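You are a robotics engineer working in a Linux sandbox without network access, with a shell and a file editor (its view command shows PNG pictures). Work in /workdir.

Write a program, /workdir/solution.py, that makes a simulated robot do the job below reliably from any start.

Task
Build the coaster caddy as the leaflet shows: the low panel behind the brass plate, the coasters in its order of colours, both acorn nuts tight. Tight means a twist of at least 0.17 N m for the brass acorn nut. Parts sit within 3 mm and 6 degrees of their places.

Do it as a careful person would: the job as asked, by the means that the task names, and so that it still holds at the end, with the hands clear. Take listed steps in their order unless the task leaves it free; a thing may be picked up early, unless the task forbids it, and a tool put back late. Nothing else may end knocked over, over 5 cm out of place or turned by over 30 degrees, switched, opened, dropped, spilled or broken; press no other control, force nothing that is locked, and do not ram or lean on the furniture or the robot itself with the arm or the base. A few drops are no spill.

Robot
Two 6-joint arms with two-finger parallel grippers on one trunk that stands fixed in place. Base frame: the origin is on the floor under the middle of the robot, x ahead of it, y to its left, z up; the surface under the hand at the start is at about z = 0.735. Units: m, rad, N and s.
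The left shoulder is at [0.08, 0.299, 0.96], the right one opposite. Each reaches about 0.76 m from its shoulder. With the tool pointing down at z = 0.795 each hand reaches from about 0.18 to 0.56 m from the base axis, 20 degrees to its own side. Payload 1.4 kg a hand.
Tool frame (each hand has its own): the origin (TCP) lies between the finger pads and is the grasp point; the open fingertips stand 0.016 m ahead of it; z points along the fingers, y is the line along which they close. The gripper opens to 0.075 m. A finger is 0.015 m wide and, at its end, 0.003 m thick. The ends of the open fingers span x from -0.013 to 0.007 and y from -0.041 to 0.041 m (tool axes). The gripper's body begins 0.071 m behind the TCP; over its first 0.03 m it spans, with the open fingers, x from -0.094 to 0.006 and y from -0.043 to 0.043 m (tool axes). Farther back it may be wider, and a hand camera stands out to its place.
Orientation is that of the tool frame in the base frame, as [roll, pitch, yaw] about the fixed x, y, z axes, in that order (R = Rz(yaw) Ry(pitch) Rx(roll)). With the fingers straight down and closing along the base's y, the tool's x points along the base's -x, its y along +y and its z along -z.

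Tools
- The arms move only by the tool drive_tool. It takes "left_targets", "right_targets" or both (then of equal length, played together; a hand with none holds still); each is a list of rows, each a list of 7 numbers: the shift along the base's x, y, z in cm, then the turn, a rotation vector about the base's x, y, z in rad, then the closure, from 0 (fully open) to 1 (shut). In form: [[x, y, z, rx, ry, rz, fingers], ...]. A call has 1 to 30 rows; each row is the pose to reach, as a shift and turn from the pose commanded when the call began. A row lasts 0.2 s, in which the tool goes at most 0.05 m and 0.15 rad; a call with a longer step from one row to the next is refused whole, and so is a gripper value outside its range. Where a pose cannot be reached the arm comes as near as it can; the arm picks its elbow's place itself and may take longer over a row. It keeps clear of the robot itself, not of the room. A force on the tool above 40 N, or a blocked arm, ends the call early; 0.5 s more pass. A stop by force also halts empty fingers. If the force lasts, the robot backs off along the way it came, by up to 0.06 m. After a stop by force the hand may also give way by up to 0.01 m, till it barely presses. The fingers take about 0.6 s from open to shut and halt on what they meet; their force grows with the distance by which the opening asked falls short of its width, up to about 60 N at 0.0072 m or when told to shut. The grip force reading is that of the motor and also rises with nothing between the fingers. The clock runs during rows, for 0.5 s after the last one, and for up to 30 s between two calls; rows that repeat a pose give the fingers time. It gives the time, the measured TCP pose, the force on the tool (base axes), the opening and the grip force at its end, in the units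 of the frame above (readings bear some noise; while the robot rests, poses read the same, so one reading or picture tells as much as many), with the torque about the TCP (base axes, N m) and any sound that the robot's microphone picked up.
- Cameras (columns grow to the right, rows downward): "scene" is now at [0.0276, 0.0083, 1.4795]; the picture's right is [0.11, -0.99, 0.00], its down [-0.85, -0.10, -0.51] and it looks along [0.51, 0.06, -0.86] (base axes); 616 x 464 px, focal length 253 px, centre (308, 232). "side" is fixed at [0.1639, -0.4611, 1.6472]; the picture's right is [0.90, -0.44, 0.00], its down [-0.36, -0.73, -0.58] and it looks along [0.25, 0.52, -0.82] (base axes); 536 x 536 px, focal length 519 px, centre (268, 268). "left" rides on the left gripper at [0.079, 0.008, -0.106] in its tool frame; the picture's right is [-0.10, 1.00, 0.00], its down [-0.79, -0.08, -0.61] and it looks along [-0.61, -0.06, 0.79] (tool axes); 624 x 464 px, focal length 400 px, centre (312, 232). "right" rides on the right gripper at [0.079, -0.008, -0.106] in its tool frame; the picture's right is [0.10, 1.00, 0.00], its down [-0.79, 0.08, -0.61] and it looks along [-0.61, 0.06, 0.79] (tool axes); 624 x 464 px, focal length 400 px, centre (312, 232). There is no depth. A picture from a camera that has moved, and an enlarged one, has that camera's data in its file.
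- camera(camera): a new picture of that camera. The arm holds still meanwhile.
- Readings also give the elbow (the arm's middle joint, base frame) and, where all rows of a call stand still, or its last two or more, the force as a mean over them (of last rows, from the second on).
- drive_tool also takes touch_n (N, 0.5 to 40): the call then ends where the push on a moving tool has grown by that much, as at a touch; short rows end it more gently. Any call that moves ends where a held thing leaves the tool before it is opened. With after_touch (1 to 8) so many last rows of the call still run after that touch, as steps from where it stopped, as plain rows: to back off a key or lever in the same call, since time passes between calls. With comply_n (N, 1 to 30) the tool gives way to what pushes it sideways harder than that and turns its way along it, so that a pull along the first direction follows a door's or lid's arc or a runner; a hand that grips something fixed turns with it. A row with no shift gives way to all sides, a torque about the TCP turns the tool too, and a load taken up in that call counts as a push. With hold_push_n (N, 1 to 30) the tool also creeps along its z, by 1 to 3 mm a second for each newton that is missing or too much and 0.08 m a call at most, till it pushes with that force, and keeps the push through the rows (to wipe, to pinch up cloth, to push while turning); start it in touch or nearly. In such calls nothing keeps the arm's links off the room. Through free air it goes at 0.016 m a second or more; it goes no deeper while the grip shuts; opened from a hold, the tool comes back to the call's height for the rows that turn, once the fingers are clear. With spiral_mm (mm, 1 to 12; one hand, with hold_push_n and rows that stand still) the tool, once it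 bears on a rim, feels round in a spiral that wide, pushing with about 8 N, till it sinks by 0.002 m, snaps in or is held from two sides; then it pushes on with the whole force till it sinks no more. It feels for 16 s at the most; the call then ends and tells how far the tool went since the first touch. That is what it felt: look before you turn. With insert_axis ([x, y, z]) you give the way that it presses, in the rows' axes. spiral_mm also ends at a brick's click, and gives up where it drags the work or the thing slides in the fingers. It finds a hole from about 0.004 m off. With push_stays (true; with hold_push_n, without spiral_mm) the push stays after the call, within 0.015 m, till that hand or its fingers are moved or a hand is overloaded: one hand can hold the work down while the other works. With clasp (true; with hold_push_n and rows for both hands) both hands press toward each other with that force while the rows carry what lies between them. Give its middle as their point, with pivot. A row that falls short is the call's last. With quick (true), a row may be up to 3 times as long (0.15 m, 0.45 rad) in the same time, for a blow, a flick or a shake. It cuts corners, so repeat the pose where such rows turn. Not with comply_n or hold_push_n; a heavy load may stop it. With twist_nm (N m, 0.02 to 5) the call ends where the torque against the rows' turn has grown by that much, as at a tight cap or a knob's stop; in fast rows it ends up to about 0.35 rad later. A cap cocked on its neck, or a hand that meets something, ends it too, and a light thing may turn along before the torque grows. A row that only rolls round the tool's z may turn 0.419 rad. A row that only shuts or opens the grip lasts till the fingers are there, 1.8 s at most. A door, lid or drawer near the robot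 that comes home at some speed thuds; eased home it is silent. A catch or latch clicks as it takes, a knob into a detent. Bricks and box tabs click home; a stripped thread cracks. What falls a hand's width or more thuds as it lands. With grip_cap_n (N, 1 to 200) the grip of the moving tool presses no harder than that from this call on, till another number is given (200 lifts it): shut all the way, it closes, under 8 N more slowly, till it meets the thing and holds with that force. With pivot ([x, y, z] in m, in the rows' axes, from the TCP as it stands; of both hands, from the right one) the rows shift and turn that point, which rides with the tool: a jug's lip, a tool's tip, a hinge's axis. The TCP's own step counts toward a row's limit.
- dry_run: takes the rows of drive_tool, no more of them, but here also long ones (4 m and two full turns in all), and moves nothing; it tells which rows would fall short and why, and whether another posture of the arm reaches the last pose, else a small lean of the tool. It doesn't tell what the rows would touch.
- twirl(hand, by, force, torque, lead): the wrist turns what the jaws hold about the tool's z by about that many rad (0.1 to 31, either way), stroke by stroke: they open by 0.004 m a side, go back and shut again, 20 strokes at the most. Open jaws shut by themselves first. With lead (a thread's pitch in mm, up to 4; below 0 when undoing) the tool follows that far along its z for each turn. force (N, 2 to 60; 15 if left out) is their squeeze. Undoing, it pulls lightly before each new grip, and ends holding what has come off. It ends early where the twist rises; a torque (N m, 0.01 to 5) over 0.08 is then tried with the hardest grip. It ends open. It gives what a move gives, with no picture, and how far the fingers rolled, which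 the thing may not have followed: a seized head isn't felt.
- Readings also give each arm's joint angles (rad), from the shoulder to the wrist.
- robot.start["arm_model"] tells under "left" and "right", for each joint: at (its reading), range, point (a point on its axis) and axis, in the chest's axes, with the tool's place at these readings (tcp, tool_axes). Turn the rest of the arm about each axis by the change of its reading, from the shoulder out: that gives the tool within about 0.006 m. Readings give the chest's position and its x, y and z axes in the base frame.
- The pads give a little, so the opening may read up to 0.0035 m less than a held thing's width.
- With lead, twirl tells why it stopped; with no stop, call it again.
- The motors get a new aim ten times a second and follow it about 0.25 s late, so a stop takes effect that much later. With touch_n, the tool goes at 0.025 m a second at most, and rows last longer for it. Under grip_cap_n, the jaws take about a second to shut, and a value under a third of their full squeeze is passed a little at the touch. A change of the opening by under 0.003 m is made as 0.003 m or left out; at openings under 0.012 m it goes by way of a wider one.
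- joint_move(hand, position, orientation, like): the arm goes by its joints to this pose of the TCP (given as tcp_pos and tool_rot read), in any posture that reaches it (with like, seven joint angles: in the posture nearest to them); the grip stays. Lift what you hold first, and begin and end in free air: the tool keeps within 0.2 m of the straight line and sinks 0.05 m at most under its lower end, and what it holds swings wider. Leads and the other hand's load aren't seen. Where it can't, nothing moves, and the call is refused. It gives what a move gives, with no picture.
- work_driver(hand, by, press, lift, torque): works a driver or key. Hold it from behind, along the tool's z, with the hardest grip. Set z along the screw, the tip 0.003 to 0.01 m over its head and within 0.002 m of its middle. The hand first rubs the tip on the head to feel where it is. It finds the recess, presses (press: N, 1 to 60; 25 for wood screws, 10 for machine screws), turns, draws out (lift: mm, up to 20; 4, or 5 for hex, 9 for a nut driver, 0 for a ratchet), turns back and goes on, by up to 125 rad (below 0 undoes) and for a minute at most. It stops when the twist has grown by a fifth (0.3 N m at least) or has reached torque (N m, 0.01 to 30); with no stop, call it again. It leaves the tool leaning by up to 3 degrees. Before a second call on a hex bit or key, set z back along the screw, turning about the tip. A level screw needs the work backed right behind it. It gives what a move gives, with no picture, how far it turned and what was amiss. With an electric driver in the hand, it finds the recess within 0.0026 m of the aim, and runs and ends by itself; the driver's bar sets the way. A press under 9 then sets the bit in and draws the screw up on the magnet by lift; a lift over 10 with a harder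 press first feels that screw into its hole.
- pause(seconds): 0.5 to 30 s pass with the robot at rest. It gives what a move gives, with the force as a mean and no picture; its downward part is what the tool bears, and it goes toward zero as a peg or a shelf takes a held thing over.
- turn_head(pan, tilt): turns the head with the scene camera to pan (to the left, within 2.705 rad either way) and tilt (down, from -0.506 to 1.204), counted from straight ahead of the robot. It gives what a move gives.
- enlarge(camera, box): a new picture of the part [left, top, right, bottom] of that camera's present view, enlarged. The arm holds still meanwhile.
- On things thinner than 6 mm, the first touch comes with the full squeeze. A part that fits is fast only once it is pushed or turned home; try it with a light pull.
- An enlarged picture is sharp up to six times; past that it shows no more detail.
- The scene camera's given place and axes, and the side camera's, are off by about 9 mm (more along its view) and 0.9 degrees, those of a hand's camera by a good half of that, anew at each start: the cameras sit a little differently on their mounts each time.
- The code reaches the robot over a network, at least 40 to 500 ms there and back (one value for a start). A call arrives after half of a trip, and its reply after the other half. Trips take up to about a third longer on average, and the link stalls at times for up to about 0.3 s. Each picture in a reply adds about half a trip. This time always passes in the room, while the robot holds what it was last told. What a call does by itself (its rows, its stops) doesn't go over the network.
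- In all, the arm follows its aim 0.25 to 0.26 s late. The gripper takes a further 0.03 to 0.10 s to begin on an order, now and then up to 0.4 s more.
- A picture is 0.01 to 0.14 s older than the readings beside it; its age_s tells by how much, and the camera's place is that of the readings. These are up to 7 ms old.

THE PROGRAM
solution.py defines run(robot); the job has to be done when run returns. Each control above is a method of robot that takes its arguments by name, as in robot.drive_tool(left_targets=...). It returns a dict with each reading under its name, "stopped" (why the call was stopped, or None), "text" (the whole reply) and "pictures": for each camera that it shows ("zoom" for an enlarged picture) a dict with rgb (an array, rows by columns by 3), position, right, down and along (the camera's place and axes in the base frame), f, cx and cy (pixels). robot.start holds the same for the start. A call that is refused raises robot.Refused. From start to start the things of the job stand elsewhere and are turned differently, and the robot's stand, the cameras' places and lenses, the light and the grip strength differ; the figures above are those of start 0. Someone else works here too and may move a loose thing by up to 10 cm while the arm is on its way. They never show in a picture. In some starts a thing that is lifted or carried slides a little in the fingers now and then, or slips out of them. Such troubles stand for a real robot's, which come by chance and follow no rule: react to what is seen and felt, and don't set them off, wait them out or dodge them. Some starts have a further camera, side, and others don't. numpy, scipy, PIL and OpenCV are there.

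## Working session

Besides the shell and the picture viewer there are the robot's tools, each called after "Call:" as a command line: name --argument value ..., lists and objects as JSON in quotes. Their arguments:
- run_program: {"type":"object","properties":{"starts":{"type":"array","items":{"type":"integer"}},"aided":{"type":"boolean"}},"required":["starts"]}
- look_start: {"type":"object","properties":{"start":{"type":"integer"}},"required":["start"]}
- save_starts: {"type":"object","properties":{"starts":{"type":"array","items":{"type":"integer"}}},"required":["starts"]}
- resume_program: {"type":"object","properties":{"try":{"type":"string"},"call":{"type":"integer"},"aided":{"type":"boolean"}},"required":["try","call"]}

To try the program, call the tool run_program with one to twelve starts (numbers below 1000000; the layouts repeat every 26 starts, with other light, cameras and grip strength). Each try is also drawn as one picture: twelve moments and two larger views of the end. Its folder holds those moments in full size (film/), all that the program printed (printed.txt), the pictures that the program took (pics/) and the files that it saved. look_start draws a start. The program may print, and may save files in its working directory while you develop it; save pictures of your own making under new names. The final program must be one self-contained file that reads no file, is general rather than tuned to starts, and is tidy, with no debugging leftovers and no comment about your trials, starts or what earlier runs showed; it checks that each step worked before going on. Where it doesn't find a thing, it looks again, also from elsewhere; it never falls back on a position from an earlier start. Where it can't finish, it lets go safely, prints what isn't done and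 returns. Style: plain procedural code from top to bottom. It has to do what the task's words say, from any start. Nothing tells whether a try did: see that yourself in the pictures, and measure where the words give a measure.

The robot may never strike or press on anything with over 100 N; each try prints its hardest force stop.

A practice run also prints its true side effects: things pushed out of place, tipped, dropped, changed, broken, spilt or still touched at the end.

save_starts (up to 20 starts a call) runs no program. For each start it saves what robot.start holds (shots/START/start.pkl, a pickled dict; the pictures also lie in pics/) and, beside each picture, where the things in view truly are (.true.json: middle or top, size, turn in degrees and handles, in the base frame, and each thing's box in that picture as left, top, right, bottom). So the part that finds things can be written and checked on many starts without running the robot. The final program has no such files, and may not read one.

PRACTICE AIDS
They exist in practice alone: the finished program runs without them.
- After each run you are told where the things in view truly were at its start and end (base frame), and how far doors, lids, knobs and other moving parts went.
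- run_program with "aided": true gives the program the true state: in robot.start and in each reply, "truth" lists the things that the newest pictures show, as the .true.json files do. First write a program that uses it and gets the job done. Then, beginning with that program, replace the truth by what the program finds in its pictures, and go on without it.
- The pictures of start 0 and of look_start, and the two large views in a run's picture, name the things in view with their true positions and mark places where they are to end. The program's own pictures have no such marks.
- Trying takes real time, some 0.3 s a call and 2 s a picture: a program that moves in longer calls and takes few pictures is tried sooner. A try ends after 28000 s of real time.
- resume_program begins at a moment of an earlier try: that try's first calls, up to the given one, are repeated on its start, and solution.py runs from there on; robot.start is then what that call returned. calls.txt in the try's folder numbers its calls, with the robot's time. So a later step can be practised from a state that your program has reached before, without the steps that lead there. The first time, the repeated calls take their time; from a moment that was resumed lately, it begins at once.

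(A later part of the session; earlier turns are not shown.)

```bash
cd /workdir; cat src/p7_handling.py src/p8_job.py; cat dev/hooks.py
```

```text
# ---------------------------------------------------------------- taking and placing

SLIDES = grid_steps(span(15, 1.5), [0], span(15, 1.5), pitch=span(20, 2))
TAPS = [(0, 0), (0, 0), (0, 0.6), (0, -0.6), (0.7, 0), (-0.7, 0), (0.7, 0.9), (-0.7, -0.9), (0.7, -0.9), (-0.7, 0.9)]


def set_opening(cell, arm, opening, **options):
    """Opens or shuts the fingers, with the arm eased where it stands."""
    arm.opening = opening
    drive(cell, arm, [arm.read] * 3, **options)


def hand_for(arm, T):
    """The hand's pose at which its load is at T."""
    return T @ inverse(arm.grip.pose @ arm.load.pose)


def rise(cell, arm, height):
    """Lifts the hand by height, or by as much of it as the arm can."""
    for share in np.linspace(1, 0.1, 10):
        T = raised(arm.hand.pose, share * height)
        joints = joints_for(arm, T)
        if joints is not None and joint_room(joints) > min(0.04, joint_room(arm.joints)):
            return straight(cell, arm, T, speed=12, rest=0)
    return False


def swing(cell, arm, axis, grip, angle, sink=0, **options):
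    """Turns the hand about an upright axis, starting from the pose grip in that axis' frame."""
    path = (joints_for(arm, axis @ upright(z=-sink * min(1, 10 * share), yaw=angle * share) @ grip)
            for share in eased(2 + int(abs(angle) / 5)))
    path = itertools.takewhile(lambda joints: joints is not None, path)
    return drive(cell, arm, [as_read(arm, joints) for joints in path], **options)


def holds(arm, way):
    return way.width - 3.5 < arm.gap < way.width + 1.5


def approach(cell, arm, thing, grip, way):
    """Brings the open fingers around a thing, checking from above that it is there."""
    height, arm.opening = hover_height(thing, grip), opening_for(way)
    if not travel(cell, arm, raised(place_of(thing) @ grip, height)) or not look_at(cell, [arm], thing):
        return False
    T = place_of(thing) @ grip
    for level in (height - 10, 0):
        straight(cell, arm, raised(T, level))
    if 1.2 < apart(arm.hand.pose, T) < 5:
        straight(cell, arm, T)
    if apart(arm.hand.pose, T) < 3.5:
        return True
    rise(cell, arm, height)
    return False


def take(cell, thing, plan):
    """Grips a thing and lifts it. Tells whether the hand has it."""
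    arm = plan.arm
    if not approach(cell, arm, thing, plan.grip, plan.way):
        return False
    arm.grip.pose = motion(between(arm.hand.pose, place_of(thing) @ plan.grip) * ALONG_PADS)
    set_opening(cell, arm, 0, grip_cap_n=200)
    if not holds(arm, plan.way):
        set_opening(cell, arm, opening_for(plan.way))
        rise(cell, arm, hover_height(thing, plan.grip))
        return False
    thing.parent, thing.pose, arm.load = arm.grip, inverse(plan.grip), thing
    rise(cell, arm, 120)
    return True


def let_go(cell, arm, way, parent):
    """Opens the fingers and draws the hand up from what it held."""
    thing, height = arm.load, hover_height(arm.load, inverse(arm.grip.pose @ arm.load.pose))
    put(thing, place_of(thing), parent)
    arm.load = None
    set_opening(cell, arm, opening_for(way) - 2)
    rise(cell, arm, height + 15)


def seat_of(cell, thing, seat):
    """Where a part has to go now: panels follow the grooves of the ends, all else the base."""
    T = place_of(cell.things["base"]) @ seat
    if not thing.name.endswith("panel"):
        return T
    right, left = [apply(inverse(T) @ place_of(cell.things[name]), np.array([s * seat[0, 3], 3.4, SHOULDER]))
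                   for name, s in (("right end", 1), ("left end", -1))]
    return T @ upright((left + right)[0] / 2, 0, 0, -np.degrees(np.arctan((left - right)[0] / (left - right)[1])))


def off_seat(cell, thing, seat):
    """How far a part is from its seat, whichever way round it may sit."""
    return min(apart(seat_of(cell, thing, seat) @ upright(yaw=turn), place_of(thing), 25)
               for turn in handling(thing.name).turns)


def look_at_load(cell, arms, goal, hold=IN_HAND):
    """Measures how the first arm's load stands to its goal, finding it again if it has slid."""
    thing, grip = arms[0].load, arms[0].grip
    views = pictures(cell, arms, np.r_[extent(thing)[::2], extent(thing, goal)])
    ends = [(cell.things[name], IN_PLACE) for name in ("right end", "left end") if thing.name.endswith("panel")]
    grip.pose = motion(between(np.eye(4), grip.pose) * ALONG_PADS)
    found = refine(cell, views, [(grip, hold), *ends])
    if snap(cell, views, grip, SLIDES, IN_HAND, found):
        found = refine(cell, views, [(grip, IN_HAND), *ends])
    return found


def enter(cell, arms, seat, way):
    """Lines the load up over its opening and taps it down until it goes in."""
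    arm, thing = arms[0], arms[0].load
    for attempt, tap in enumerate(TAPS):
        for level in (7, 2.5, -5.5, -9):
            goal = raised(seat_of(cell, thing, seat), way.mouth) @ upright(*tap)
            straight(cell, arm, hand_for(arm, raised(goal, level)), speed=8 if level > 5 else 3, touching=level < 0)
            depth = -between(goal, place_of(thing))[2]
            if depth > way.bite:
                return True
            if level == 7 and attempt == 0 or level < 0 and depth < 2:
                look_at_load(cell, arms, goal)
            if level < 0 and -between(goal, place_of(thing))[2] < 2:
                break
    return False


def slide_in(cell, arms, seat, plan):
    """Slides the load down its guide, backing off and looking where it binds. Tells whether it got there."""
    arm, thing, binds = arms[0], arms[0].load, 0
    end = plan.drop + 1.5
    stations = [h for h in (115, 80, 45, 18) if end + 8 < h < plan.way.mouth - 12] + [end] * 3
    while stations and binds < 4:
        goal = raised(seat_of(cell, thing, seat), stations[0])
        straight(cell, arm, hand_for(arm, goal), speed=6, grip_cap_n=plan.way.squeeze)
        miss = between(goal, place_of(thing))
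        if miss[2] > 4:
            straight(cell, arm, hand_for(arm, raised(goal, miss[2] + 5)))
            look_at_load(cell, arms, goal)
            binds += 1
        elif stations.pop(0) == 18:
            look_at_load(cell, arms, goal, HELD_STILL)
        elif len(stations) < 3 and np.hypot(*miss[:2]) < 0.9 and miss[2] < 1.5:
            return True
    return not stations


def start_thread(cell, arms, seat, plan):
    """Turns a nut that has gone over its rod into the thread. Tells whether it sits there."""
    arm, nut = arms[0], arms[0].load
    look_at_load(cell, arms, seat_of(cell, nut, seat))
    axis = seat_of(cell, nut, seat)
    if apart(axis, place_of(nut), 25) > 2:
        return False
    swing(cell, arm, axis, inverse(axis) @ arm.hand.pose, plan.way.twist, 1.5, touching=True, twist_nm=0.2)
    return True


def insert(cell, thing, plan, seat):
    """Carries the load to its seat and lets it go there. Tells whether it went in."""
    arm, way, base = plan.arm, plan.way, cell.things["base"]
    mouth = raised(seat_of(cell, thing, seat), way.mouth)
    if not travel(cell, arm, hand_for(arm, pose(way.entry) @ raised(mouth, 5))):
        return False
    poses = [hand_for(arm, raised(mouth, height) @ upright(yaw=way.twist * share))
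             for height, share in ((5, 0), (-way.mouth / 2, 0.5), (plan.drop - way.mouth, 1))]
    arms = watch(cell, arm, poses, mouth[:3, 3])
    found = look_at_load(cell, arms, mouth)
    if not is_seen(found, riders(cell, base)):
        look_for(cell, base, scene_view(cell, extent(base) * (2, 2, 1)))
        return False
    if not is_seen(found, [thing]):
        return False
    if not (enter(cell, arms, seat, way) and (start_thread if way.twist else slide_in)(cell, arms, seat, plan)):
        rise(cell, arm, between(place_of(thing), raised(mouth, way.entry[2] + 5))[2])
        return False
    step = between(seat_of(cell, thing, seat), place_of(thing))
    let_go(cell, arm, way, base)
    put(thing, seat_of(cell, thing, seat) @ motion(step * (1, 1, 0, 0, 0, not way.twist)), base)
    if not is_seen(refine(cell, pictures(cell, arms, extent(thing)), [(thing, way.play)]), [thing]):
        find(cell, thing, [seat_of(cell, thing, seat)])
    return True


def set_down(cell, arm, spots):
    """Stands the load on the first of the spots that the hand can get to. Tells whether there was one."""
    thing = arm.load
    way, things = handling(thing.name), obstacles(cell)
    for spot in spots:
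        joints = joints_for(arm, hand_for(arm, spot))
        if (joints is not None and grip_room(arm, joints, hand_spheres(opening_for(way)), things) > 2
                and travel(cell, arm, hand_for(arm, raised(spot, 45)))):
            straight(cell, arm, hand_for(arm, raised(spot, 10)))
            look_at_load(cell, [arm], spot)
            straight(cell, arm, hand_for(arm, raised(spot, 3)))
            straight(cell, arm, hand_for(arm, raised(spot, -2)), speed=3, touching=True)
            let_go(cell, arm, way, None)
            return True
    return False


def put_aside(cell, arm):
    """Stands the load anywhere on the mat where there is room."""
    spots = [upright(x, y, 0, yaw) for x, y in itertools.product((-108, 115), (20, -40, 80))
             for yaw in heading(place_of(arm.load)) // 90 * 90 + np.array([0, 90, -90, 180])]
    return set_down(cell, arm, clear_spots(cell, arm.load, spots))


def move_part(cell, thing, seat, plan):
    """Carries out a plan. Tells whether the part is afterwards known to stand somewhere."""
    arm, turned = plan.arm, inverse(place_of(cell.things["base"])) @ plan.goal
    if not take(cell, thing, plan):
        return False
    if plan.way.mouth:
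        done = insert(cell, thing, plan, turned) or insert(cell, thing, plan, turned)
    else:
        done = set_down(cell, arm, [plan.goal])
    if not (done or put_aside(cell, arm)):
        raise Unfinished(f"the {thing.name} could neither be fitted nor put down")
    return True


def fit_part(cell, thing, seat):
    """Brings a part to its seat, finding it again and trying anew after each mishap."""
    failed = []
    for attempt in range(8):
        plan, origin = plan_part(cell, thing, place_of(cell.things["base"]) @ seat, failed), place_of(thing)
        if plan is None:
            raise Unfinished(f"no hand can take the {thing.name} to its place")
        try:
            known, seats = move_part(cell, thing, seat, plan), [origin] if thing.parent else []
        except Slipped:
            known, seats, plan.arm.load = False, [seat_of(cell, thing, seat)], None
            put(thing, origin, None)
            rise(cell, plan.arm, 60)
        if not known:
            find(cell, thing, seats)
        if off_seat(cell, thing, seat) < (2.4 if attempt < 2 else 3):
            return
        failed.append(plan)
    raise Unfinished(f"the {thing.name} did not go into its place")


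# ---------------------------------------------------------------- tightening the nuts

SNUG_TWIST, TIGHT_TWIST = 0.15, 0.32  # N m as read; the second leaves room for the joints' friction over 0.17
LONGEST_STROKE, WRENCH_STROKE = 135, 70


def plan_strokes(cell, nut):
    """The hand, its pitch and the range of yaw that turn a nut on its rod farthest at a time."""
    axis, things = pose(place_of(nut)[:3, 3]), obstacles(cell, nut, cell.things["handle"])
    of_hand, plans = hand_spheres(opening_for(handling(nut.name))), []
    for arm, pitch in itertools.product(cell.arms, range(20, 46, 5)):
        def is_free(yaw):
            low, high = [joints_for(arm, raised(axis, h) @ nut_grip(yaw, pitch)) for h in (-THREAD_LENGTH, 15)]
            return (low is not None and high is not None and min(joint_room(low), joint_room(high)) > 0.07
                    and room_to_things(arm_spheres(arm, low, of_hand), things, 10) > 9)

        runs = [list(run) for free, run in itertools.groupby(range(-135, 136, 5), is_free) if free]
        plans += [Record(arm=arm, pitch=pitch, middle=np.mean(run), stroke=min(np.ptp(run), LONGEST_STROKE),
                         worth=min(np.ptp(run), LONGEST_STROKE + 20) - pitch) for run in runs]
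    return max([plan for plan in plans if plan.stroke >= 45], key=lambda plan: plan.worth, default=None)


def rod_axis(cell, nut, height):
    """An upright frame on a nut's rod, so high over the handle."""
    return pose(apply(place_of(cell.things["base"]), np.array([0, assembly()[nut.name][1, 3], NUT_SEAT + height])))


def wrench(cell, arm, axis, grip, stroke):
    """Turns a seated nut on in small steps. Tells whether the twist has twice been read as tight."""
    tight = 0
    for angle in np.arange(3, stroke, 3):
        joints = joints_for(arm, axis @ upright(yaw=-angle) @ grip)
        if joints is None or not drive(cell, arm, [as_read(arm, joints)] * 3, touching=True):
            return False
        tight += arm.twist > TIGHT_TWIST
        if tight == 2:
            return True
    return False


def tighten(cell, nut):
    """Screws a nut down stroke by stroke, watching it sink, and pulls it tight."""
    way, plan = handling(nut.name), plan_strokes(cell, nut)
    if plan is None:
        raise Unfinished(f"no hand can turn the {nut.name}")
    arm, height, snug, tight = plan.arm, THREAD_LENGTH, False, False
    put(nut, rod_axis(cell, nut, height), cell.things["base"])
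    if not any(approach(cell, arm, nut, nut_grip(plan.middle, plan.pitch), way) for _ in range(3)):
        raise Unfinished(f"the fingers did not get around the {nut.name} on its rod")
    for _ in range(int(2 * 360 * THREAD_LENGTH / THREAD_PITCH / plan.stroke)):
        stroke, axis = min(plan.stroke, WRENCH_STROKE) if snug else plan.stroke, rod_axis(cell, nut, height)
        yaw = heading(arm.hand.pose)
        swing(cell, arm, axis, nut_grip(yaw, plan.pitch), plan.middle + stroke / 2 - yaw)
        set_opening(cell, arm, 0, grip_cap_n=200)
        yaw, grip, stopped = heading(arm.hand.pose), inverse(axis) @ arm.hand.pose, False
        if holds(arm, way) and snug:
            tight = wrench(cell, arm, axis, grip, stroke)
        elif holds(arm, way):
            stopped = not swing(cell, arm, axis, grip, -stroke, 1, touching=True, twist_nm=SNUG_TWIST)
        height -= (yaw - heading(arm.hand.pose)) / 360 * THREAD_PITCH
        set_opening(cell, arm, opening_for(way))
        put(nut, rod_axis(cell, nut, max(height, 0)), cell.things["base"])
        refine(cell, [hand_view(cell, arm)], [(nut, way.play)])
        height = np.clip(nut.pose[2, 3] - NUT_SEAT, 0, THREAD_LENGTH + 1)
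        snug = stopped and height < 1.5
        if tight:
            break
    rise(cell, arm, 50)
    if not tight or height > 1.5:
        raise Unfinished(f"the {nut.name} did not get tight")


# ---------------------------------------------------------------- the job

def misplaced(cell):
    """Looks the finished caddy over. Returns the parts that are not seen in their places."""
    seats = {name: raised(seat, -THREAD_LENGTH * name.endswith("nut")) for name, seat in assembly().items()}
    doubtful = [cell.things[name] for name in seats]
    for view in outlooks(cell, place_of(cell.things["base"])[:3, 3]):
        found = refine(cell, [view], [(thing, IN_PLACE) for thing in doubtful])
        doubtful = [thing for thing in doubtful
                    if not (is_seen(found, [thing]) and off_seat(cell, thing, seats[thing.name]) < 3)]
        if not doubtful:
            break
    return [thing.name for thing in doubtful]


def withdraw(cell):
    """Puts down what a hand still holds and takes both hands away."""
    for arm in cell.arms:
        try:
            if arm.load is None or put_aside(cell, arm):
                park(cell, arm)
        except (Slipped, cell.robot.Refused):
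            arm.load = None


def prepare(cell):
    """Finds the board and the parts, and learns the arms' errors."""
    for arm in cell.arms:
        park(cell, arm)
    find_board(cell)
    name_coasters(cell)
    for arm in cell.arms:
        calibrate(cell, arm)
        park(cell, arm)
    find_nuts(cell)


def run(robot):
    cell, seats = new_cell(robot), assembly()
    undone = list(seats)
    try:
        prepare(cell)
        for name, seat in seats.items():
            fit_part(cell, cell.things[name], seat)
            if name.endswith("nut"):
                tighten(cell, cell.things[name])
            undone.remove(name)
        undone = misplaced(cell)
    except (Unfinished, robot.Refused) as trouble:
        print(f"Stopped: {trouble}.")
    withdraw(cell)
    print("Not done: " + ", ".join(undone) if undone else "The caddy is built and both nuts are tight.")
# ---- development hooks
import pickle as _pk, os as _os, time as _time, sys as _sys, traceback as _tb
np.set_printoptions(precision=2, suppress=True, linewidth=200)
class _Proxy:
    def __init__(s, robot):
        s.r=robot; s.start=robot.start; s.Refused=robot.Refused; s.n=0; s.f=open('trace.txt','w'); s.t=0; s.log=[]; s.t0=_time.time(); s.real={}
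    def __getattr__(s, name):
        fn=getattr(s.r,name)
        def call(**kw):
            s.n+=1;t=_time.time()
            try: r=fn(**kw)
            except Exception as e:
                note(s.n,name,'REFUSED',e); raise
            a=s.real.setdefault(name,[0,0]);a[0]+=1;a[1]+=_time.time()-t
            s.t=r.get('time',s.t)
            txt=[x for x in r['text'].split('\n') if not x.startswith(('left_','right_','chest','head','time')) and 'joints allow' not in x]
            opt={k:v for k,v in kw.items() if not k.endswith('targets')}
            rows=''.join(k[0]+str(len(v)) for k,v in kw.items() if k.endswith('targets'))
            h='left' if 'left_targets' in kw else 'right'
            ex='' if 'time' not in r else f"F{r[h+'_wrist_force']} Mz{r[h+'_ft_torque'][2]} gap {1000*r[h+'_finger_gap']:.1f} {r[h+'_finger_force']}"
            if name not in('camera','enlarge'): s.f.write(f"  #{s.n} t{s.t} {name if name!='drive_tool' else ''}{rows} {opt or ''} {ex} {r['stopped'] or ''} {txt or ''}\n")
            s.log.append((s.n,name,kw,{k:v for k,v in r.items() if k not in('pictures','text')}))
            return r
        return call
_P=None
def note(*a):
    _P.f.write(f'[{_P.n}] '+' '.join(str(x) for x in a)+'\n'); _P.f.flush()
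def say(*a):
    print(*a); note(*a)
def deg(d): return np.asarray(d)*np.repeat([1,180/np.pi],3)
def save_state(cell,tag):
    r=cell.robot; cell.robot=None
    _pk.dump(cell,open(f'state_{_P.n:04d}_{tag.replace(" ","_")}.pkl','wb')); cell.robot=r
def load_state(robot,fn):
    cell=_pk.load(open(fn,'rb')); cell.robot=robot; _P.n=int(_os.path.basename(fn).split('_')[1]); return cell
def _overlay(view,things,used=None,z=1):
    used=used or [t for t in things if len(t.shape.middle)]
    e=expected_edges(view,things,used)
    im=cv2.resize((255*(view.image/255.)**.7).astype(np.uint8),None,fx=z,fy=z,interpolation=cv2.INTER_CUBIC)
    if not len(e.point): return im
    off,w=find_edges(view,e,np.full(len(e.point),3.))
    f=lambda p:tuple(int(x) for x in ((p+.5)*z-.5)*16)
    for i in np.flatnonzero(~e.line):
        col=(255,0,0) if w[i]==0 else ((0,255,0) if abs(off[i])<.8 else (255,255,0))
        cv2.line(im,f(e.pixel[i]-e.along[i]*.4),f(e.pixel[i]+e.along[i]*.4),col,1,cv2.LINE_AA,4)
    return im
def _begin(robot):
    global _P
    _P=_Proxy(robot); return _P
def _end():
    note('real',round(_time.time()-_P.t0),{k:(v[0],round(v[1])) for k,v in _P.real.items()},'cpu',round(_time.process_time()))
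    _pk.dump(_P.log,open('log.pkl','wb')); _P.f.flush()
def _desc(p):
    if not p: return 'NONE'
    g=p.grip;z=g[:3,2];y=g[:3,1]
    yaw=np.degrees(np.arctan2(-y[0],y[1]));pit=np.degrees(np.arctan2(z@[np.cos(np.radians(yaw)),np.sin(np.radians(yaw)),0],-z[2]))
    return f"{p.arm.name[0]} at {g[:3,3].round()} yaw {yaw:.0f} pitch {pit:.0f} goal {p.goal[:3,3].round()} {np.degrees(np.arctan2(p.goal[1,0],p.goal[0,0])):.0f} cost {p.cost:.2f} room {p.room:.1f} drop {p.drop}"
_G=Record(seat=None,thing=None,cell=None)
def _rel(cell):
    if _G.thing is None or _G.seat is None: return ''
    return deg(between(seat_of(cell,_G.thing,_G.seat),place_of(_G.thing)))
def _wrap(name,show=None,before=None):
    fn=globals()[name]
    def w(*a,**k):
        if before: before(*a,**k)
        r=fn(*a,**k)
        if show: show(r,*a,**k)
        return r
    globals()[name]=w
def _show_refine(f,cell,views,loose=(),*a):
    names=['board','base']+[a.load.name for a in cell.arms if a.load]+[t.name for t,_ in loose if t.shape]
    note('look',' '.join(f"{k}:{f.count[k]}/{f.share[k]:.2f}" for k in names if k in f.count),'rel',_rel(cell),'base',deg(between(np.eye(4),cell.things['base'].pose))[[0,1,5]],*[f"grip {deg(between(np.eye(4),a.grip.pose))}" for a in cell.arms if a.load])
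    ims=[_overlay(v,everything(cell),z=1.5) for v in views]
    h=max(i.shape[0] for i in ims)
    cv2.imwrite(f'o_{_P.n:04d}.jpg',np.hstack([np.pad(i,((0,h-i.shape[0]),(0,0),(0,0))) for i in ims])[...,::-1])
def _set_seat(cell,thing,plan,seat): _G.thing,_G.seat=thing,seat
def _no_seat(*a,**k): _G.thing=None
def _nut_seat(cell,nut): _G.thing,_G.seat=nut,raised(assembly()[nut.name],-THREAD_LENGTH)
def _xy(t): return deg(between(np.eye(4),place_of(t)))
_wrap('refine',_show_refine)
_wrap('plan_part',lambda r,cell,thing,*a:note('PLAN',thing.name,_desc(r)))
_wrap('take',lambda r,cell,thing,plan:note('TAKE',thing.name,r),_no_seat)
_wrap('insert',lambda r,cell,thing,*a:note('INSERT',thing.name,r,_rel(cell)),_set_seat)
_wrap('enter',lambda r,*a:note('ENTER',r))
_wrap('slide_in',lambda r,*a:r or note('SLIDE_IN failed'))
_wrap('put_aside',lambda r,*a:note('PUT_ASIDE',r))
_wrap('snap',lambda r,cell,views,frame,*a:r and note('SNAP',frame.name,deg(between(np.eye(4),frame.pose))))
_wrap('look_for',lambda r,cell,thing,*a:note('LOOK_FOR',thing.name,r,_xy(thing),getattr(thing.parent,'name',None)))
_wrap('plan_strokes',lambda r,*a:note('STROKES',r and (r.arm.name,r.pitch,r.middle,r.stroke)))
_wrap('wrench',lambda r,*a:note('WRENCH',r))
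_wrap('prepare',lambda r,cell:save_state(cell,'ready'))
_wrap('fit_part',lambda r,cell,thing,seat:(note('FITTED',thing.name,round(off_seat(cell,thing,seat),2)),save_state(cell,thing.name)))
_wrap('tighten',lambda r,cell,nut:(note('TIGHT',nut.name),save_state(cell,'tight '+nut.name)),_nut_seat)
_wrap('misplaced',lambda r,cell:note('MISPLACED',r),_no_seat)
_wrap('travel',lambda r,cell,arm,T:r or note('travel failed',arm.name,T[:3,3]))
_wrap('straight',lambda r,cell,arm,T,**k:note('   ->',r if not r else '', 'rel' if arm.load and _G.thing else 'err',_rel(cell) if arm.load and _G.thing else deg(between(T,arm.hand.pose))))
_run=run
def run(robot):
    robot=_begin(robot)
    _pk.dump(robot.start,open('start.pkl','wb'))
    try: _run(robot)
    except Exception: say(_tb.format_exc())
    _end()
```

```bash
cd /workdir; ls; ls dev; cat dev/tr.sh dev/ed.py dev/build.py dev/replay.py; ls tries 2>/dev/null | tail; ls tries/015_start0 | grep -v '^o_' | head -40
```

```text
dev
old
pics
runs
shots
solution.py
src
start0
summ.py
summ2.py
G.json
__pycache__
a1.py
build.py
c1.py
c2.py
c3.py
ctl0.py
e0.py
e1.py
e2.py
e3.py
e4.py
e5.py
e6.py
ed.py
hooks.py
kin.py
kin0.py
m1.py
m2.py
m3.py
m4.py
m5.py
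m6.py
m7.py
m8.py
mont.py
ov.py
replay.py
show.py
sol.py
sol_b.py
t1.py
t10.py
t11.py
t12.py
t2.py
t3.py
t4.py
t5.py
t6.py
t7.py
t8.py
t9.py
tr.sh
util.py
v1.py
vis0.py
#!/bin/bash
# tr.sh RUN FROM TO [width]
awk -v a=$2 -v b=$3 '{ if (match($0,/^\[[0-9]+\]/)) n=substr($0,2,RLENGTH-2)+0; else if (match($0,/^  #[0-9]+/)) n=substr($0,4,RLENGTH-3)+0; if (n>=a && n<=b) print }' /workdir/runs/$1/trace.txt | sed -E "s/\{'grip_cap_n': 200\}//; s/  +/ /g; s/\[ /[/g" | cut -c1-${4:-170}
def sub(fn,a,b,cnt=1):
    fn='/workdir/src/'+[f for f in __import__('os').listdir('/workdir/src') if f.startswith(fn)][0] if not fn.startswith('/') else fn
    s=open(fn).read()
    assert a in s,(fn,a)
    open(fn,'w').write(s.replace(a,b,cnt))
def fun(fn,name,new):
    """replace the top-level function name by new text"""
    import re
    fn='/workdir/src/'+[f for f in __import__('os').listdir('/workdir/src') if f.startswith(fn)][0]
    s=open(fn).read()
    m=re.search(r'^def '+name+r'\(.*?(?=^\S(?<!\))|\Z)',s[:],re.S|re.M)
    i=s.index('def '+name+'(') if s.startswith('def '+name+'(') else s.index('\ndef '+name+'(')+1
    m=re.compile(r'\n\n\n(?=\S)').search(s,i)
    j=m.start()+1 if m else len(s)
    new=new.strip('\n')
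    open(fn,'w').write(s[:i]+new+'\n'+s[j:] if new else s[:i-2]+s[j:])
import sys,glob
parts=sorted(glob.glob('/workdir/src/p[0-9]*.py'))
text=''.join(open(p).read() for p in parts)
open('/workdir/dev/sol.py','w').write(text)
if len(sys.argv)>1:
    if sys.argv[1]=='final': open('/workdir/solution.py','w').write(text)
    else: open('/workdir/solution.py','w').write(text+'\n\n'+open('/workdir/dev/hooks.py').read()+'\n'+open(sys.argv[1]).read())
print(len(text.split('\n')),'lines')
"""python3 replay.py RUN : replays a run's own program on its logged replies and dumps every look to /tmp/looks/RUN"""
import sys,os,pickle,glob,json,importlib.util,numpy as np,cv2,copy
run=sys.argv[1];D=f'/workdir/runs/{run}';out=f'/tmp/looks/{run}';os.makedirs(out,exist_ok=True);os.chdir(out)
L=pickle.load(open(D+'/log.pkl','rb'))
files=[f for f in sorted(glob.glob(D+'/pics/*.png'),key=lambda f:int(os.path.basename(f).split('_')[0])) if not os.path.basename(f).startswith('000')]
def pic(f):
    j=json.load(open(f[:-4]+'.json'));j['rgb']=cv2.imread(f)[...,::-1];return j
import re
TXT={int(m.group(1)):m.group(2) for m in re.finditer(r'^  #(\d+) (.*)$',open(D+'/trace.txt').read(),re.M)}
class Refused(Exception):pass
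class R:
    def __init__(s): s.start=pickle.load(open(D+'/start.pkl','rb')) if os.path.exists(D+'/start.pkl') else pickle.load(open(f'/workdir/shots/{run.split("start")[1]}/start.pkl','rb'));s.k=0;s.Refused=Refused
    def __getattr__(s,name):
        def call(**kw):
            n,nm,k,r=L[s.k];s.k+=1;assert nm==name,(n,nm,name)
            r=dict(r,text=TXT.get(n,''))
            if name in('camera','enlarge'):
                key='zoom' if name=='enlarge' else kw['camera']
                while not files[0].endswith(key+'.png'): files.pop(0)
                r['pictures']={key:pic(files.pop(0))}
            return r
        return call
spec=importlib.util.spec_from_file_location('old',D+'/solution.py');m=importlib.util.module_from_spec(spec);spec.loader.exec_module(m)
rf=m.refine
def refine(cell,views,loose=(),*a,**k):
    r=cell.robot;cell.robot=None
    pickle.dump((cell,views,loose,m._G.thing,m._G.seat),open(f'{out}/l{m._P.n:04d}.pkl','wb'));cell.robot=r
    return rf(cell,views,loose,*a,**k)
m.refine=refine
m.run(R())ls: cannot access 'tries/015_start0': No such file or directory
```

```bash
cd /workdir; ls runs | tail -8; ls runs/015_start0 | grep -v '^o_' | tr '\n' ' '; grep -n "PLAN\|FITTED\|TIGHT\|STROKES" runs/015_start0/trace.txt
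```

```text
013_start0
014_start0
015_start0
015_start17
015_start2
015_start24
015_start4
015_start5
calls.txt film film.png log.pkl pics printed.txt solution.py start.pkl state_0038_ready.pkl state_0076_right_end.pkl state_0130_left_end.pkl state_0160_tall_panel.pkl state_0190_low_panel.pkl state_0214_first_black_coaster.pkl state_0241_second_black_coaster.pkl state_0267_first_green_coaster.pkl state_0293_second_green_coaster.pkl state_0318_first_burgundy_coaster.pkl state_0342_second_burgundy_coaster.pkl state_0367_handle.pkl state_0395_right_nut.pkl state_0495_tight_right_nut.pkl trace.txt 28:[38] PLAN right end r at [  0.   0. 105.] yaw -0 pitch 45 goal [  0. -93.  10.] 0 cost 0.59 room 8.0 drop 0
75:[76] FITTED right end 0.31
76:[76] PLAN left end r at [  0.   0. 105.] yaw -0 pitch 30 goal [-108.  -10.    0.] 90 cost 0.45 room 8.0 drop 0
99:[92] PLAN left end l at [  0.   0. 105.] yaw 180 pitch 30 goal [ 0. 93. 10.] -180 cost 0.52 room 7.9 drop 0
145:[130] FITTED left end 0.6
146:[130] PLAN tall panel l at [ 0.  0. 58.] yaw -90 pitch 35 goal [50.  0. 10.] 0 cost 0.79 room 7.2 drop 0
181:[160] FITTED tall panel 1.12
182:[160] PLAN low panel l at [ 0.  0. 33.] yaw -90 pitch 10 goal [-51.  -0.  10.] 0 cost 1.41 room 5.1 drop 6
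217:[190] FITTED low panel 1.96
218:[190] PLAN first black coaster l at [ 0.  0. 81.] yaw -0 pitch 20 goal [ -0. -13.  10.] 0 cost 0.47 room 8.0 drop 0
247:[214] FITTED first black coaster 0.84
248:[214] PLAN second black coaster l at [ 0.  0. 81.] yaw -0 pitch 15 goal [-0. 13. 10.] 0 cost 0.48 room 8.0 drop 0
283:[241] FITTED second black coaster 0.24
284:[241] PLAN first green coaster l at [ 0.  0. 81.] yaw -0 pitch 35 goal [ -0. -39.  10.] 0 cost 0.47 room 8.0 drop 0
316:[267] FITTED first green coaster 0.21
317:[267] PLAN second green coaster l at [ 0.  0. 81.] yaw -0 pitch 15 goal [-1. 39. 10.] 0 cost 0.51 room 7.5 drop 0
350:[293] FITTED second green coaster 0.45
351:[293] PLAN first burgundy coaster l at [-30.   0.  81.] yaw -0 pitch 50 goal [ -0. -65.  10.] 0 cost 1.71 room 5.7 drop 0
381:[318] FITTED first burgundy coaster 0.75
382:[318] PLAN second burgundy coaster l at [-30.   0.  81.] yaw -0 pitch 55 goal [-1. 65. 10.] 0 cost 1.71 room 5.8 drop 0
411:[342] FITTED second burgundy coaster 0.25
412:[342] PLAN handle l at [ 0.  0. 14.] yaw -90 pitch 35 goal [ -0.  -0. 135.] 0 cost 0.49 room 8.0 drop 0
442:[367] FITTED handle 1.02
443:[367] PLAN right nut r at [-3. -6. 18.] yaw 60 pitch 35 goal [ -0. -94. 153.] 0 cost 0.67 room 7.9 drop 0
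473:[395] FITTED right nut 0.9
474:[395] STROKES ('right', 20, np.float64(35.0), 135)
578:[495] TIGHT right nut
579:[495] PLAN left nut r at [-4. -3. 19.] yaw 40 pitch 25 goal [-108.  -10.    0.] 0 cost 0.53 room 8.0 drop 0
602:[511] PLAN left nut NONE
```

```bash
cd /workdir/dev; ./tr.sh 015_start0 367 420 190; echo ...; ./tr.sh 015_start0 478 515 190
```

```text
[367] look board:559/0.88 base:144/0.38 handle:290/0.67 rel [-0.83 -0.52 0.29 0.17 -0.44 0.11] base [-0.38 -0.29 0.15]
[367] INSERT handle True [-0.83 -0.52 0.29 0.17 -0.44 0.11]
[367] FITTED handle 1.02
[367] PLAN right nut r at [-3. -6. 18.] yaw 60 pitch 35 goal [-0. -94. 153.] 0 cost 0.67 room 7.9 drop 0
 #368 t775.7 r17 F[-0.8, -0.3, 0.7] Mz0.01 gap 33.2 0.0 
[370] look board:357/0.79 base:49/0.86 right nut:58/0.86 rel base [-0.2 0.16 0.37]
 #371 t779.6 r3 F[-0.2, 0.3, 0.2] Mz-0.05 gap 33.2 0.0 
[371] -> err [-0.06 -0.13 0.56 0.22 0.15 0.36]
 #372 t781.2 r4 F[-1.2, -0.4, 1.5] Mz-0.03 gap 33.2 0.0 
[372] -> err [0.28 -0.72 -0.22 -0.19 -0.16 -0.24]
 #373 t782.9 r3 F[1.4, -0.4, 0.5] Mz-0.01 gap 23.8 59.8 
 #374 t785.6 r10 F[0.7, 0.1, -1.7] Mz-0.01 gap 23.8 60.0 
[374] -> err [1.05 -0.06 1.92 -0.21 0.06 0.14]
[374] TAKE right nut True
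 #375 t791.6 l25 F[-0.4, -0.4, -1.1] Mz-0.03 gap 33.2 0.0 
 #376 t795.1 r13 F[-1.6, -1.1, -1.6] Mz-0.01 gap 23.8 59.8 
 #377 t800.9 l21 F[-0.3, 0.0, 0.4] Mz0.01 gap 75.0 0.1 
[380] look board:455/0.78 base:155/0.45 right nut:66/0.77 rel [0.61 -0.96 35.9 0.86 -0.84 0.48] base [-0.29 0.09 0.15] grip [-0.52 0.01 -0.24 -0.01 -0.99 0. ]
 #381 t806.1 r5 F[-0.8, -1.3, -1.4] Mz0.03 gap 23.8 60.0 
[381] -> rel [-0.79 -0.63 12.28 -0.04 -0.05 -0.17]
[384] look board:426/0.81 base:150/0.51 right nut:63/0.71 rel [-0.43 -0.58 11.92 0.9 -0.67 -0.25] base [-0.34 0.09 0.21] grip [-0.36 0.03 -0.21 -0.01 -2.14 0. ]
 #385 t811.8 r3 F[-2.3, -1.7, -1.3] Mz0.02 gap 23.8 59.5 
[385] -> rel [0.59 0.12 5.73 0.2 0.2 -0.26]
 #386 t813.4 r4 F[0.6, -1.5, 5.7] Mz0.02 gap 23.8 60.3 
[386] -> rel [0.21 0.05 -0.31 0.12 -0.08 0.1 ]
[386] ENTER True
[389] look board:417/0.81 base:110/0.52 right nut:62/0.52 rel [0.34 0.57 -1.77 -0.89 0.52 0.11] base [-0.27 0.05 0.2 ] grip [-0.18 -0.02 1.36 0.01 -0.91 -0. ]
 #390 t820.8 r14 {'twist_nm': 0.2} F[-3.9, -4.2, 0.7] Mz0.08 gap 23.8 59.8 
 #391 t822.2 r3 F[2.4, 2.3, 1.1] Mz0.01 gap 31.8 0.1 
 #392 t823.9 r4 F[0.0, 0.1, -0.7] Mz0.02 gap 31.8 0.0 
[392] -> err [1.35 -0.78 1.11 0.15 -0.02 -0.12]
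[395] look board:283/0.89 base:60/0.38 right nut:78/0.46 rel [0.56 0.1 -0.69 0. -0. -0. ] base [-0.43 0.16 0.3 ]
[395] INSERT right nut True [0.56 0.1 -0.69 0. -0. -0. ]
[395] FITTED right nut 0.9
[395] STROKES ('right', 20, np.float64(35.0), 135)
 #396 t831.8 r11 F[-0.2, 0.1, 0.1] Mz0.02 gap 31.8 0.0 
[398] look board:277/0.86 base:138/0.32 right nut:61/0.57 rel [-0.09 -0.11 6.01 0.01 -0.01 -0.38] base [-0.28 0.16 0.17]
 #399 t836.2 r3 F[1.9, 1.0, 0.3] Mz-0.05 gap 31.8 0.1 
[399] -> err [0.74 -0.57 -0.45 -0.01 0.18 0.02]
 #400 t837.9 r4 F[-0.5, -0.5, 0.0] Mz-0.02 gap 31.8 0.1 
[400] -> err [0.69 -0.11 -0.1 -0.05 0.19 0.03]
 #401 t841.7 r15 F[-1.3, -0.3, -0.4] Mz-0.02 gap 31.8 0.1 
 #402 t843.3 r3 F[0.9, 1.1, 2.5] Mz0.01 gap 23.2 59.8 
 #403 t851.2 r29 {'twist_nm': 0.15} F[-1.4, -1.3, 0.9] Mz0.01 gap 23.2 60.1 
 #404 t852.6 r3 F[-1.2, -1.1, -0.2] Mz-0.03 gap 33.2 0.0 
[405] look board:156/0.94 base:13/0.92 right nut:27/0.30 rel [0.02 0.02 5.5 0.01 -0.01 -0.17] base [-0.99 0.52 0.87]
 #406 t859.9 r28 F[1.1, -0.6, 0.3] Mz-0.01 gap 33.2 0.1 
 #407 t861.5 r3 F[2.1, 1.1, 2.9] Mz-0.01 gap 23.8 60.0 
 #408 t872.1 r29 {'twist_nm': 0.15} F[-0.7, -2.3, 0.0] Mz-0.01 gap 23.8 60.2 
 #409 t873.6 r3 F[-1.1, -1.2, -0.9] Mz0.04 gap 33.8 0.1 
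[410] look board:155/0.92 base:19/0.89 right nut:27/0.44 rel [0.05 -0.07 5.44 0.01 -0. -0.87] base [-1.31 0.65 0.99]
 #411 t880.7 r28 F[-1.5, -0.8, -0.8] Mz0.0 gap 33.8 0.0 
 #412 t882.3 r3 F[2.4, 1.1, 2.1] Mz-0.05 gap 23.2 60.0 
 #413 t890.2 r29 {'twist_nm': 0.15} F[-0.5, -0.9, 1.4] Mz0.06 gap 23.2 59.7 
 #414 t891.6 r3 F[-0.7, 0.1, -0.7] Mz0.03 gap 33.2 0.0 
[415] look board:156/0.93 base:17/0.88 right nut:27/0.67 rel [0.08 -0.02 5.47 0.01 -0. -0.99] base [-1.35 0.58 1.09]
 #416 t898.8 r28 F[0.0, 0.4, 0.8] Mz-0.01 gap 33.2 0.1 
 #417 t900.4 r3 F[-2.1, -1.6, -0.2] Mz-0.01 gap 23.8 60.3 
 #418 t910.2 r29 {'twist_nm': 0.15} F[-1.4, -0.8, -0.4] Mz0.04 gap 23.8 59.6 
 #419 t911.7 r3 F[-1.9, -1.3, -0.9] Mz0.01 gap 33.8 0.0 
[420] look board:158/0.92 base:14/0.93 right nut:26/0.50 rel [0.03 -0.09 4.97 0.01 -0. -1.09] base [-1.14 0.7 1.13]
...
 #478 t1155.4 r29 {'twist_nm': 0.15} F[-0.2, -1.3, 0.8] Mz-0.03 gap 23.8 59.7 stopped in row 17 (right hand): the torque grew by the amount asked; the commanded pose is now the measured one 
 #479 t1157.0 r3 F[0.5, 0.8, 0.4] Mz-0.04 gap 33.8 0.1 
[480] look board:34/0.88 base:70/0.56 right nut:28/0.32 rel [-0.16 0.08 -1.22 0. -0.02 -2.59] base [3.74 0.44 1.47]
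 #481 t1160.7 r10 F[-0.9, 0.0, 0.1] Mz0.0 gap 33.8 0.0 
 #482 t1162.3 r3 F[-2.4, -0.4, -0.1] Mz0.02 gap 23.6 60.3 
 #483 t1163.7 r3 F[-1.4, -1.9, -0.4] Mz0.04 gap 23.6 60.4 
 #484 t1165.2 r3 F[0.9, -0.1, 1.6] Mz0.09 gap 23.6 60.1 
 #485 t1166.7 r3 F[-2.8, -1.0, 0.4] Mz0.1 gap 23.6 59.9 
 #486 t1168.1 r3 F[-4.0, -2.1, -0.2] Mz0.1 gap 23.6 59.4 
 #487 t1169.5 r3 F[-1.7, 0.2, 0.5] Mz0.17 gap 23.6 60.1 
 #488 t1170.9 r3 F[-2.0, -1.4, 0.4] Mz0.19 gap 23.6 59.9 
 #489 t1172.3 r3 F[0.9, 0.1, 1.2] Mz0.25 gap 23.6 60.2 
 #490 t1173.7 r3 F[-2.8, -2.0, -0.2] Mz0.27 gap 23.6 60.3 
 #491 t1175.1 r3 F[3.2, 0.0, 1.7] Mz0.34 gap 23.6 60.3 
 #492 t1176.5 r3 F[-1.7, -2.8, 0.2] Mz0.41 gap 23.6 60.1 
[492] WRENCH True
 #493 t1178.0 r3 F[-0.8, -1.4, 0.0] Mz-0.02 gap 33.6 0.2 
[494] look board:108/0.63 base:75/0.49 right nut:29/0.31 rel [-0.1 -0.06 -1.56 0. -0.02 -1.47] base [3.69 0.62 1.21]
 #495 t1180.7 r5 F[-2.6, -2.0, -1.3] Mz-0.02 gap 33.6 0.1 
[495] -> err [-0.44 0.26 0.15 0. -0.02 -0.03]
[495] TIGHT right nut
[495] PLAN left nut r at [-4. -3. 19.] yaw 40 pitch 25 goal [-108. -10. 0.] 0 cost 0.53 room 8.0 drop 0
 #496 t1196.7 r14 F[0.7, 0.6, -1.4] Mz-0.01 gap 33.6 0.0 
[498] look board:309/0.74 base:37/1.00 left nut:56/0.84 rel base [3.34 0.03 0.89]
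 #499 t1200.1 r3 F[-0.6, 0.1, 0.6] Mz0.01 gap 33.6 0.0 
[499] -> err [-0.93 -0.59 -0.73 0.22 -0.13 -0.14]
 #500 t1201.8 r4 F[-1.3, 0.4, 0.6] Mz0.04 gap 33.6 0.1 
[500] -> err [-1.03 0.49 0.33 -0.16 -0.28 -0.08]
 #501 t1203.4 r3 F[-0.4, 0.0, 1.6] Mz0.05 gap 23.6 59.9 
 #502 t1206.2 r10 F[-1.0, 0.2, -1.3] Mz-0.03 gap 23.6 59.8 
[502] -> err [1.07 0.17 1.9 -0.14 0.24 0.16]
[502] TAKE left nut True
 #503 t1211.2 l20 F[0.5, 1.5, 0.3] Mz-0.04 gap 75.0 0.2 
 #504 t1218.4 r30 F[-1.3, -0.2, -0.5] Mz0.03 gap 23.6 59.9 
 #505 t1220.4 r6 F[0.5, -0.5, -0.5] Mz-0.01 gap 23.6 60.3 
[505] -> err [-1.08 2.24 -1.36 -0.15 0.23 -0. ]
[507] look board:212/0.93 base:87/0.62 left nut:42/0.50 rel base [3.3 0.16 1.17] grip [0.99 0.03 0.03 -0.01 0.22 0. ]
 #508 t1224.1 r3 F[0.2, 0.4, 0.2] Mz-0.01 gap 23.6 60.4 
[508] -> err [0.26 -0.27 0.7 0.14 0. 0.18]
 #509 t1225.5 r3 F[-1.9, -3.1, 7.0] Mz0.05 gap 23.6 59.9 
[509] -> err [-0.53 -0.45 -0.98 0.2 0.01 0.18]
 #510 t1226.9 r3 F[-0.2, -0.4, 0.0] Mz0.02 gap 31.6 0.0 
 #511 t1228.5 r4 F[-0.2, -0.1, -1.1] Mz0.04 gap 31.6 0.0 
[511] -> err [1.09 -0.05 0.98 -0.01 -0.06 -0.01]
[511] PLAN left nut NONE
 #512 t1252.0 r30 F[-1.5, 0.7, -0.6] Mz0.0 gap 31.6 0.0 
 #513 t1253.3 r2 F[0.0, -0.9, -0.2] Mz-0.03 gap 31.6 0.0 
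[513] real 3095 {'drive_tool': (313, 2506), 'turn_head': (1, 2), 'camera': (133, 214), 'enlarge': (66, 112)} cpu 236
```

```bash
cd /workdir/runs; grep -n "other arm\|out of reach\|stopped" 015_*/trace.txt | grep -v "torque grew" | cut -c1-420 | head -40
```

```text
015_start4/trace.txt:83:  #82 t182.0 r10  F[0.7, 0.4, -1.8] Mz-0.01 gap 0.0 43.7 stopped in row 7 (right hand): the held thing left the tool; the commanded pose is now the measured one ['stopped in row 7 (right hand): the held thing left the tool; the commanded pose is now the measured one']
015_start4/trace.txt:439:  #357 t720.8 l13  F[-0.5, -0.8, 0.2] Mz-0.04 gap 5.1 56.5  ['left hand out of reach, approached as far as the arm can: row 8 (row 8: the arm would meet the other arm; short by 0.012 m and 0.0 rad)']
015_start4/trace.txt:443:  #362 t726.9 l14  F[0.3, -0.6, 0.6] Mz0.01 gap 5.1 56.2  ['left hand out of reach, approached as far as the arm can: row 4 (row 4: the arm would meet the other arm; short by 0.004 m and 0.017 rad)']
015_start4/trace.txt:446:  #364 t729.7 l15  F[0.2, -0.3, -0.2] Mz0.03 gap 5.1 56.1  ['left hand out of reach, approached as far as the arm can: row 3 (row 3: the arm would meet the other arm; short by 0.004 m and 0.0 rad)']
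015_start4/trace.txt:450:  #369 t735.0 l5  F[0.6, 1.1, -0.6] Mz0.0 gap 5.1 56.1  ['left hand out of reach, approached as far as the arm can: row 1 (row 1: the arm would meet the other arm; short by 0.004 m and 0.017 rad)']
015_start4/trace.txt:453:  #371 t737.6 l12  F[0.1, 0.5, 0.0] Mz0.0 gap 5.1 56.1  ['left hand out of reach, approached as far as the arm can: row 2 (row 2: the arm would meet the other arm; short by 0.003 m and 0.0 rad)']
015_start4/trace.txt:456:  #373 t740.5 l15  F[-0.7, 0.0, 0.0] Mz0.01 gap 5.1 56.2  ['left hand out of reach, approached as far as the arm can: row 3 (row 3: the arm would meet the other arm; short by 0.004 m and 0.017 rad)']
015_start4/trace.txt:460:  #378 t745.5 l5  F[-0.1, 0.2, -1.2] Mz0.01 gap 5.1 55.2  ['left hand out of reach, approached as far as the arm can: row 1 (row 1: the arm would meet the other arm; short by 0.005 m and 0.017 rad)']
015_start4/trace.txt:463:  #380 t748.4 l12  F[-0.3, 0.3, 0.5] Mz0.01 gap 5.1 55.3  ['left hand out of reach, approached as far as the arm can: row 3 (row 3: the arm would meet the other arm; short by 0.004 m and 0.017 rad)']
015_start4/trace.txt:466:  #382 t751.2 l15  F[-0.1, -1.3, -1.0] Mz-0.01 gap 5.1 56.1  ['left hand out of reach, approached as far as the arm can: row 3 (row 3: the arm would meet the other arm; short by 0.006 m and 0.017 rad)']
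015_start4/trace.txt:470:  #387 t756.9 l5  F[0.0, 0.4, -0.2] Mz0.04 gap 5.1 56.0  ['left hand out of reach, approached as far as the arm can: row 1 (row 1: the arm would meet the other arm; short by 0.004 m and 0.017 rad)']
015_start4/trace.txt:473:  #389 t759.7 l12  F[0.4, 0.0, 1.0] Mz0.01 gap 5.1 56.6  ['left hand out of reach, approached as far as the arm can: row 3 (row 3: the arm would meet the other arm; short by 0.005 m and 0.017 rad)']
015_start4/trace.txt:476:  #391 t762.5 l15  F[0.3, 0.0, -0.4] Mz-0.02 gap 5.1 55.2  ['left hand out of reach, approached as far as the arm can: row 3 (row 3: the arm would meet the other arm; short by 0.005 m and 0.017 rad)']
015_start4/trace.txt:480:  #396 t768.1 l5  F[-0.5, -0.4, 0.0] Mz0.02 gap 5.1 56.3  ['left hand out of reach, approached as far as the arm can: row 1 (row 1: the arm would meet the other arm; short by 0.005 m and 0.017 rad)']
015_start4/trace.txt:483:  #398 t770.9 l12  F[0.0, -0.2, -0.2] Mz0.0 gap 5.1 55.9  ['left hand out of reach, approached as far as the arm can: row 3 (row 3: the arm would meet the other arm; short by 0.005 m and 0.017 rad)']
015_start4/trace.txt:486:  #400 t773.7 l15  F[-0.5, 0.4, -0.2] Mz0.01 gap 5.1 55.8  ['left hand out of reach, approached as far as the arm can: row 3 (row 3: the arm would meet the other arm; short by 0.004 m and 0.017 rad)']
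015_start4/trace.txt:490:  #405 t777.8 l5  F[-0.3, 0.2, 1.2] Mz0.04 gap 5.1 55.8  ['left hand out of reach, approached as far as the arm can: row 1 (row 1: the arm would meet the other arm; short by 0.004 m and 0.017 rad)']
015_start4/trace.txt:493:  #407 t780.6 l12  F[0.9, -0.7, -0.3] Mz0.02 gap 5.1 56.4  ['left hand out of reach, approached as far as the arm can: row 3 (row 3: the arm would meet the other arm; short by 0.005 m and 0.017 rad)']
015_start4/trace.txt:496:  #409 t783.4 l15  F[0.0, 0.8, -0.1] Mz-0.06 gap 5.1 56.1  ['left hand out of reach, approached as far as the arm can: row 3 (row 3: the arm would meet the other arm; short by 0.004 m and 0.017 rad)']
015_start4/trace.txt:500:  #414 t787.4 l5  F[0.2, 0.5, -0.1] Mz0.01 gap 5.1 56.3  ['left hand out of reach, approached as far as the arm can: row 1 (row 1: the arm would meet the other arm; short by 0.004 m and 0.017 rad)']
015_start4/trace.txt:503:  #416 t790.2 l12  F[-1.2, 0.0, -0.8] Mz0.02 gap 5.1 56.4  ['left hand out of reach, approached as far as the arm can: row 3 (row 3: the arm would meet the other arm; short by 0.007 m and 0.017 rad)']
015_start4/trace.txt:506:  #418 t793.0 l15  F[0.3, -0.2, -0.2] Mz0.01 gap 5.1 55.9  ['left hand out of reach, approached as far as the arm can: row 3 (row 3: the arm would meet the other arm; short by 0.004 m and 0.017 rad)']
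015_start4/trace.txt:510:  #423 t796.8 l5  F[-0.9, 0.1, -0.5] Mz-0.02 gap 5.1 56.4  ['left hand out of reach, approached as far as the arm can: row 1 (row 1: the arm would meet the other arm; short by 0.004 m and 0.017 rad)']
015_start4/trace.txt:513:  #425 t799.6 l12  F[-0.6, -0.3, -0.3] Mz0.01 gap 5.1 56.4  ['left hand out of reach, approached as far as the arm can: row 3 (row 3: the arm would meet the other arm; short by 0.005 m and 0.017 rad)']
015_start4/trace.txt:516:  #427 t802.5 l15  F[0.8, 0.3, -0.3] Mz-0.05 gap 5.1 55.9  ['left hand out of reach, approached as far as the arm can: row 3 (row 3: the arm would meet the other arm; short by 0.005 m and 0.017 rad)']
015_start4/trace.txt:520:  #432 t807.0 l5  F[0.5, 0.0, -0.5] Mz0.01 gap 5.1 56.5  ['left hand out of reach, approached as far as the arm can: row 1 (row 1: the arm would meet the other arm; short by 0.004 m and 0.017 rad)']
015_start4/trace.txt:523:  #434 t809.9 l12  F[1.1, -0.4, -0.6] Mz0.04 gap 5.1 56.3  ['left hand out of reach, approached as far as the arm can: row 3 (row 3: the arm would meet the other arm; short by 0.006 m and 0.017 rad)']
015_start4/trace.txt:526:  #436 t812.7 l15  F[0.2, -0.5, -0.2] Mz0.03 gap 5.1 56.0  ['left hand out of reach, approached as far as the arm can: row 3 (row 3: the arm would meet the other arm; short by 0.004 m and 0.017 rad)']
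015_start4/trace.txt:530:  #441 t817.7 l5  F[0.3, -1.0, -0.7] Mz0.0 gap 5.1 56.2  ['left hand out of reach, approached as far as the arm can: row 1 (row 1: the arm would meet the other arm; short by 0.004 m and 0.017 rad)']
015_start4/trace.txt:533:  #443 t820.5 l12  F[0.3, 0.9, 0.3] Mz0.01 gap 5.1 55.8  ['left hand out of reach, approached as far as the arm can: row 3 (row 3: the arm would meet the other arm; short by 0.006 m and 0.017 rad)']
015_start4/trace.txt:536:  #445 t823.4 l15  F[-0.7, 0.3, 0.5] Mz-0.02 gap 5.1 55.8  ['left hand out of reach, approached as far as the arm can: row 3 (row 3: the arm would meet the other arm; short by 0.005 m and 0.017 rad)']
015_start4/trace.txt:547:  #456 t837.9 l12  F[-1.0, 0.3, 0.5] Mz0.0 gap 5.1 56.8  ['left hand out of reach, approached as far as the arm can: row 8 (row 8: the arm would meet the other arm; short by 0.006 m and 0.0 rad)']
015_start4/trace.txt:551:  #461 t843.6 l12  F[0.0, 0.8, 0.1] Mz-0.01 gap 5.1 55.7  ['left hand out of reach, approached as far as the arm can: row 3 (row 3: the arm would meet the other arm; short by 0.005 m and 0.0 rad)']
015_start4/trace.txt:554:  #463 t846.4 l14  F[-1.0, 1.9, -0.3] Mz0.02 gap 5.1 55.5  ['left hand out of reach, approached as far as the arm can: row 3 (row 3: the arm would meet the other arm; short by 0.004 m and 0.0 rad)']
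015_start4/trace.txt:558:  #468 t854.1 l4  F[0.0, 0.7, 0.3] Mz-0.01 gap 5.1 55.8  ['left hand out of reach, approached as far as the arm can: row 1 (row 1: the arm would meet the other arm; short by 0.006 m and 0.0 rad)']
015_start4/trace.txt:561:  #470 t856.9 l11  F[-0.6, 0.6, -0.6] Mz0.02 gap 5.1 56.1  ['left hand out of reach, approached as far as the arm can: row 3 (row 3: the arm would meet the other arm; short by 0.005 m and 0.0 rad)']
015_start4/trace.txt:702:  #574 t1058.9 r10  F[-0.2, -0.1, -1.0] Mz0.03 gap 0.0 42.5 stopped in row 8 (right hand): the held thing left the tool; the commanded pose is now the measured one ['stopped in row 8 (right hand): the held thing left the tool; the commanded pose is now the measured one']
015_start4/trace.txt:937:  #782 t1574.2 r24  F[-5.0, 2.0, 8.7] Mz0.05 gap 25.2 55.7 stopped in row 22 (right hand): the force on the tool passed its limit at 52 N (the readings are from after the stop) (forearm on the other arm); the commanded pose is now the measured one ['the right forearm leant on something, up to 16 N', 'stops so far: 1, the hardest at 52 N', 'stopped in row 22 (right hand): the force on the tool
015_start4/trace.txt:940:  #784 t1580.4 r24  F[-3.6, -3.0, 7.7] Mz0.09 gap 23.5 55.9 stopped in row 19 (right hand): the force on the tool passed its limit at 42 N (the readings are from after the stop); the commanded pose is now the measured one ['stops so far: 2, the hardest at 52 N', 'stopped in row 19 (right hand): the force on the tool passed its limit at 42 N (the readings are from after the stop); the commande
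015_start4/trace.txt:943:  #786 t1586.3 r22  F[-7.2, -5.7, 9.5] Mz0.06 gap 25.5 55.6 stopped in row 18 (right hand): the force on the tool passed its limit at 43 N (the readings are from after the stop); the commanded pose is now the measured one ['stops so far: 3, the hardest at 52 N', 'stopped in row 18 (right hand): the force on the tool passed its limit at 43 N (the readings are from after the stop); the commande
```

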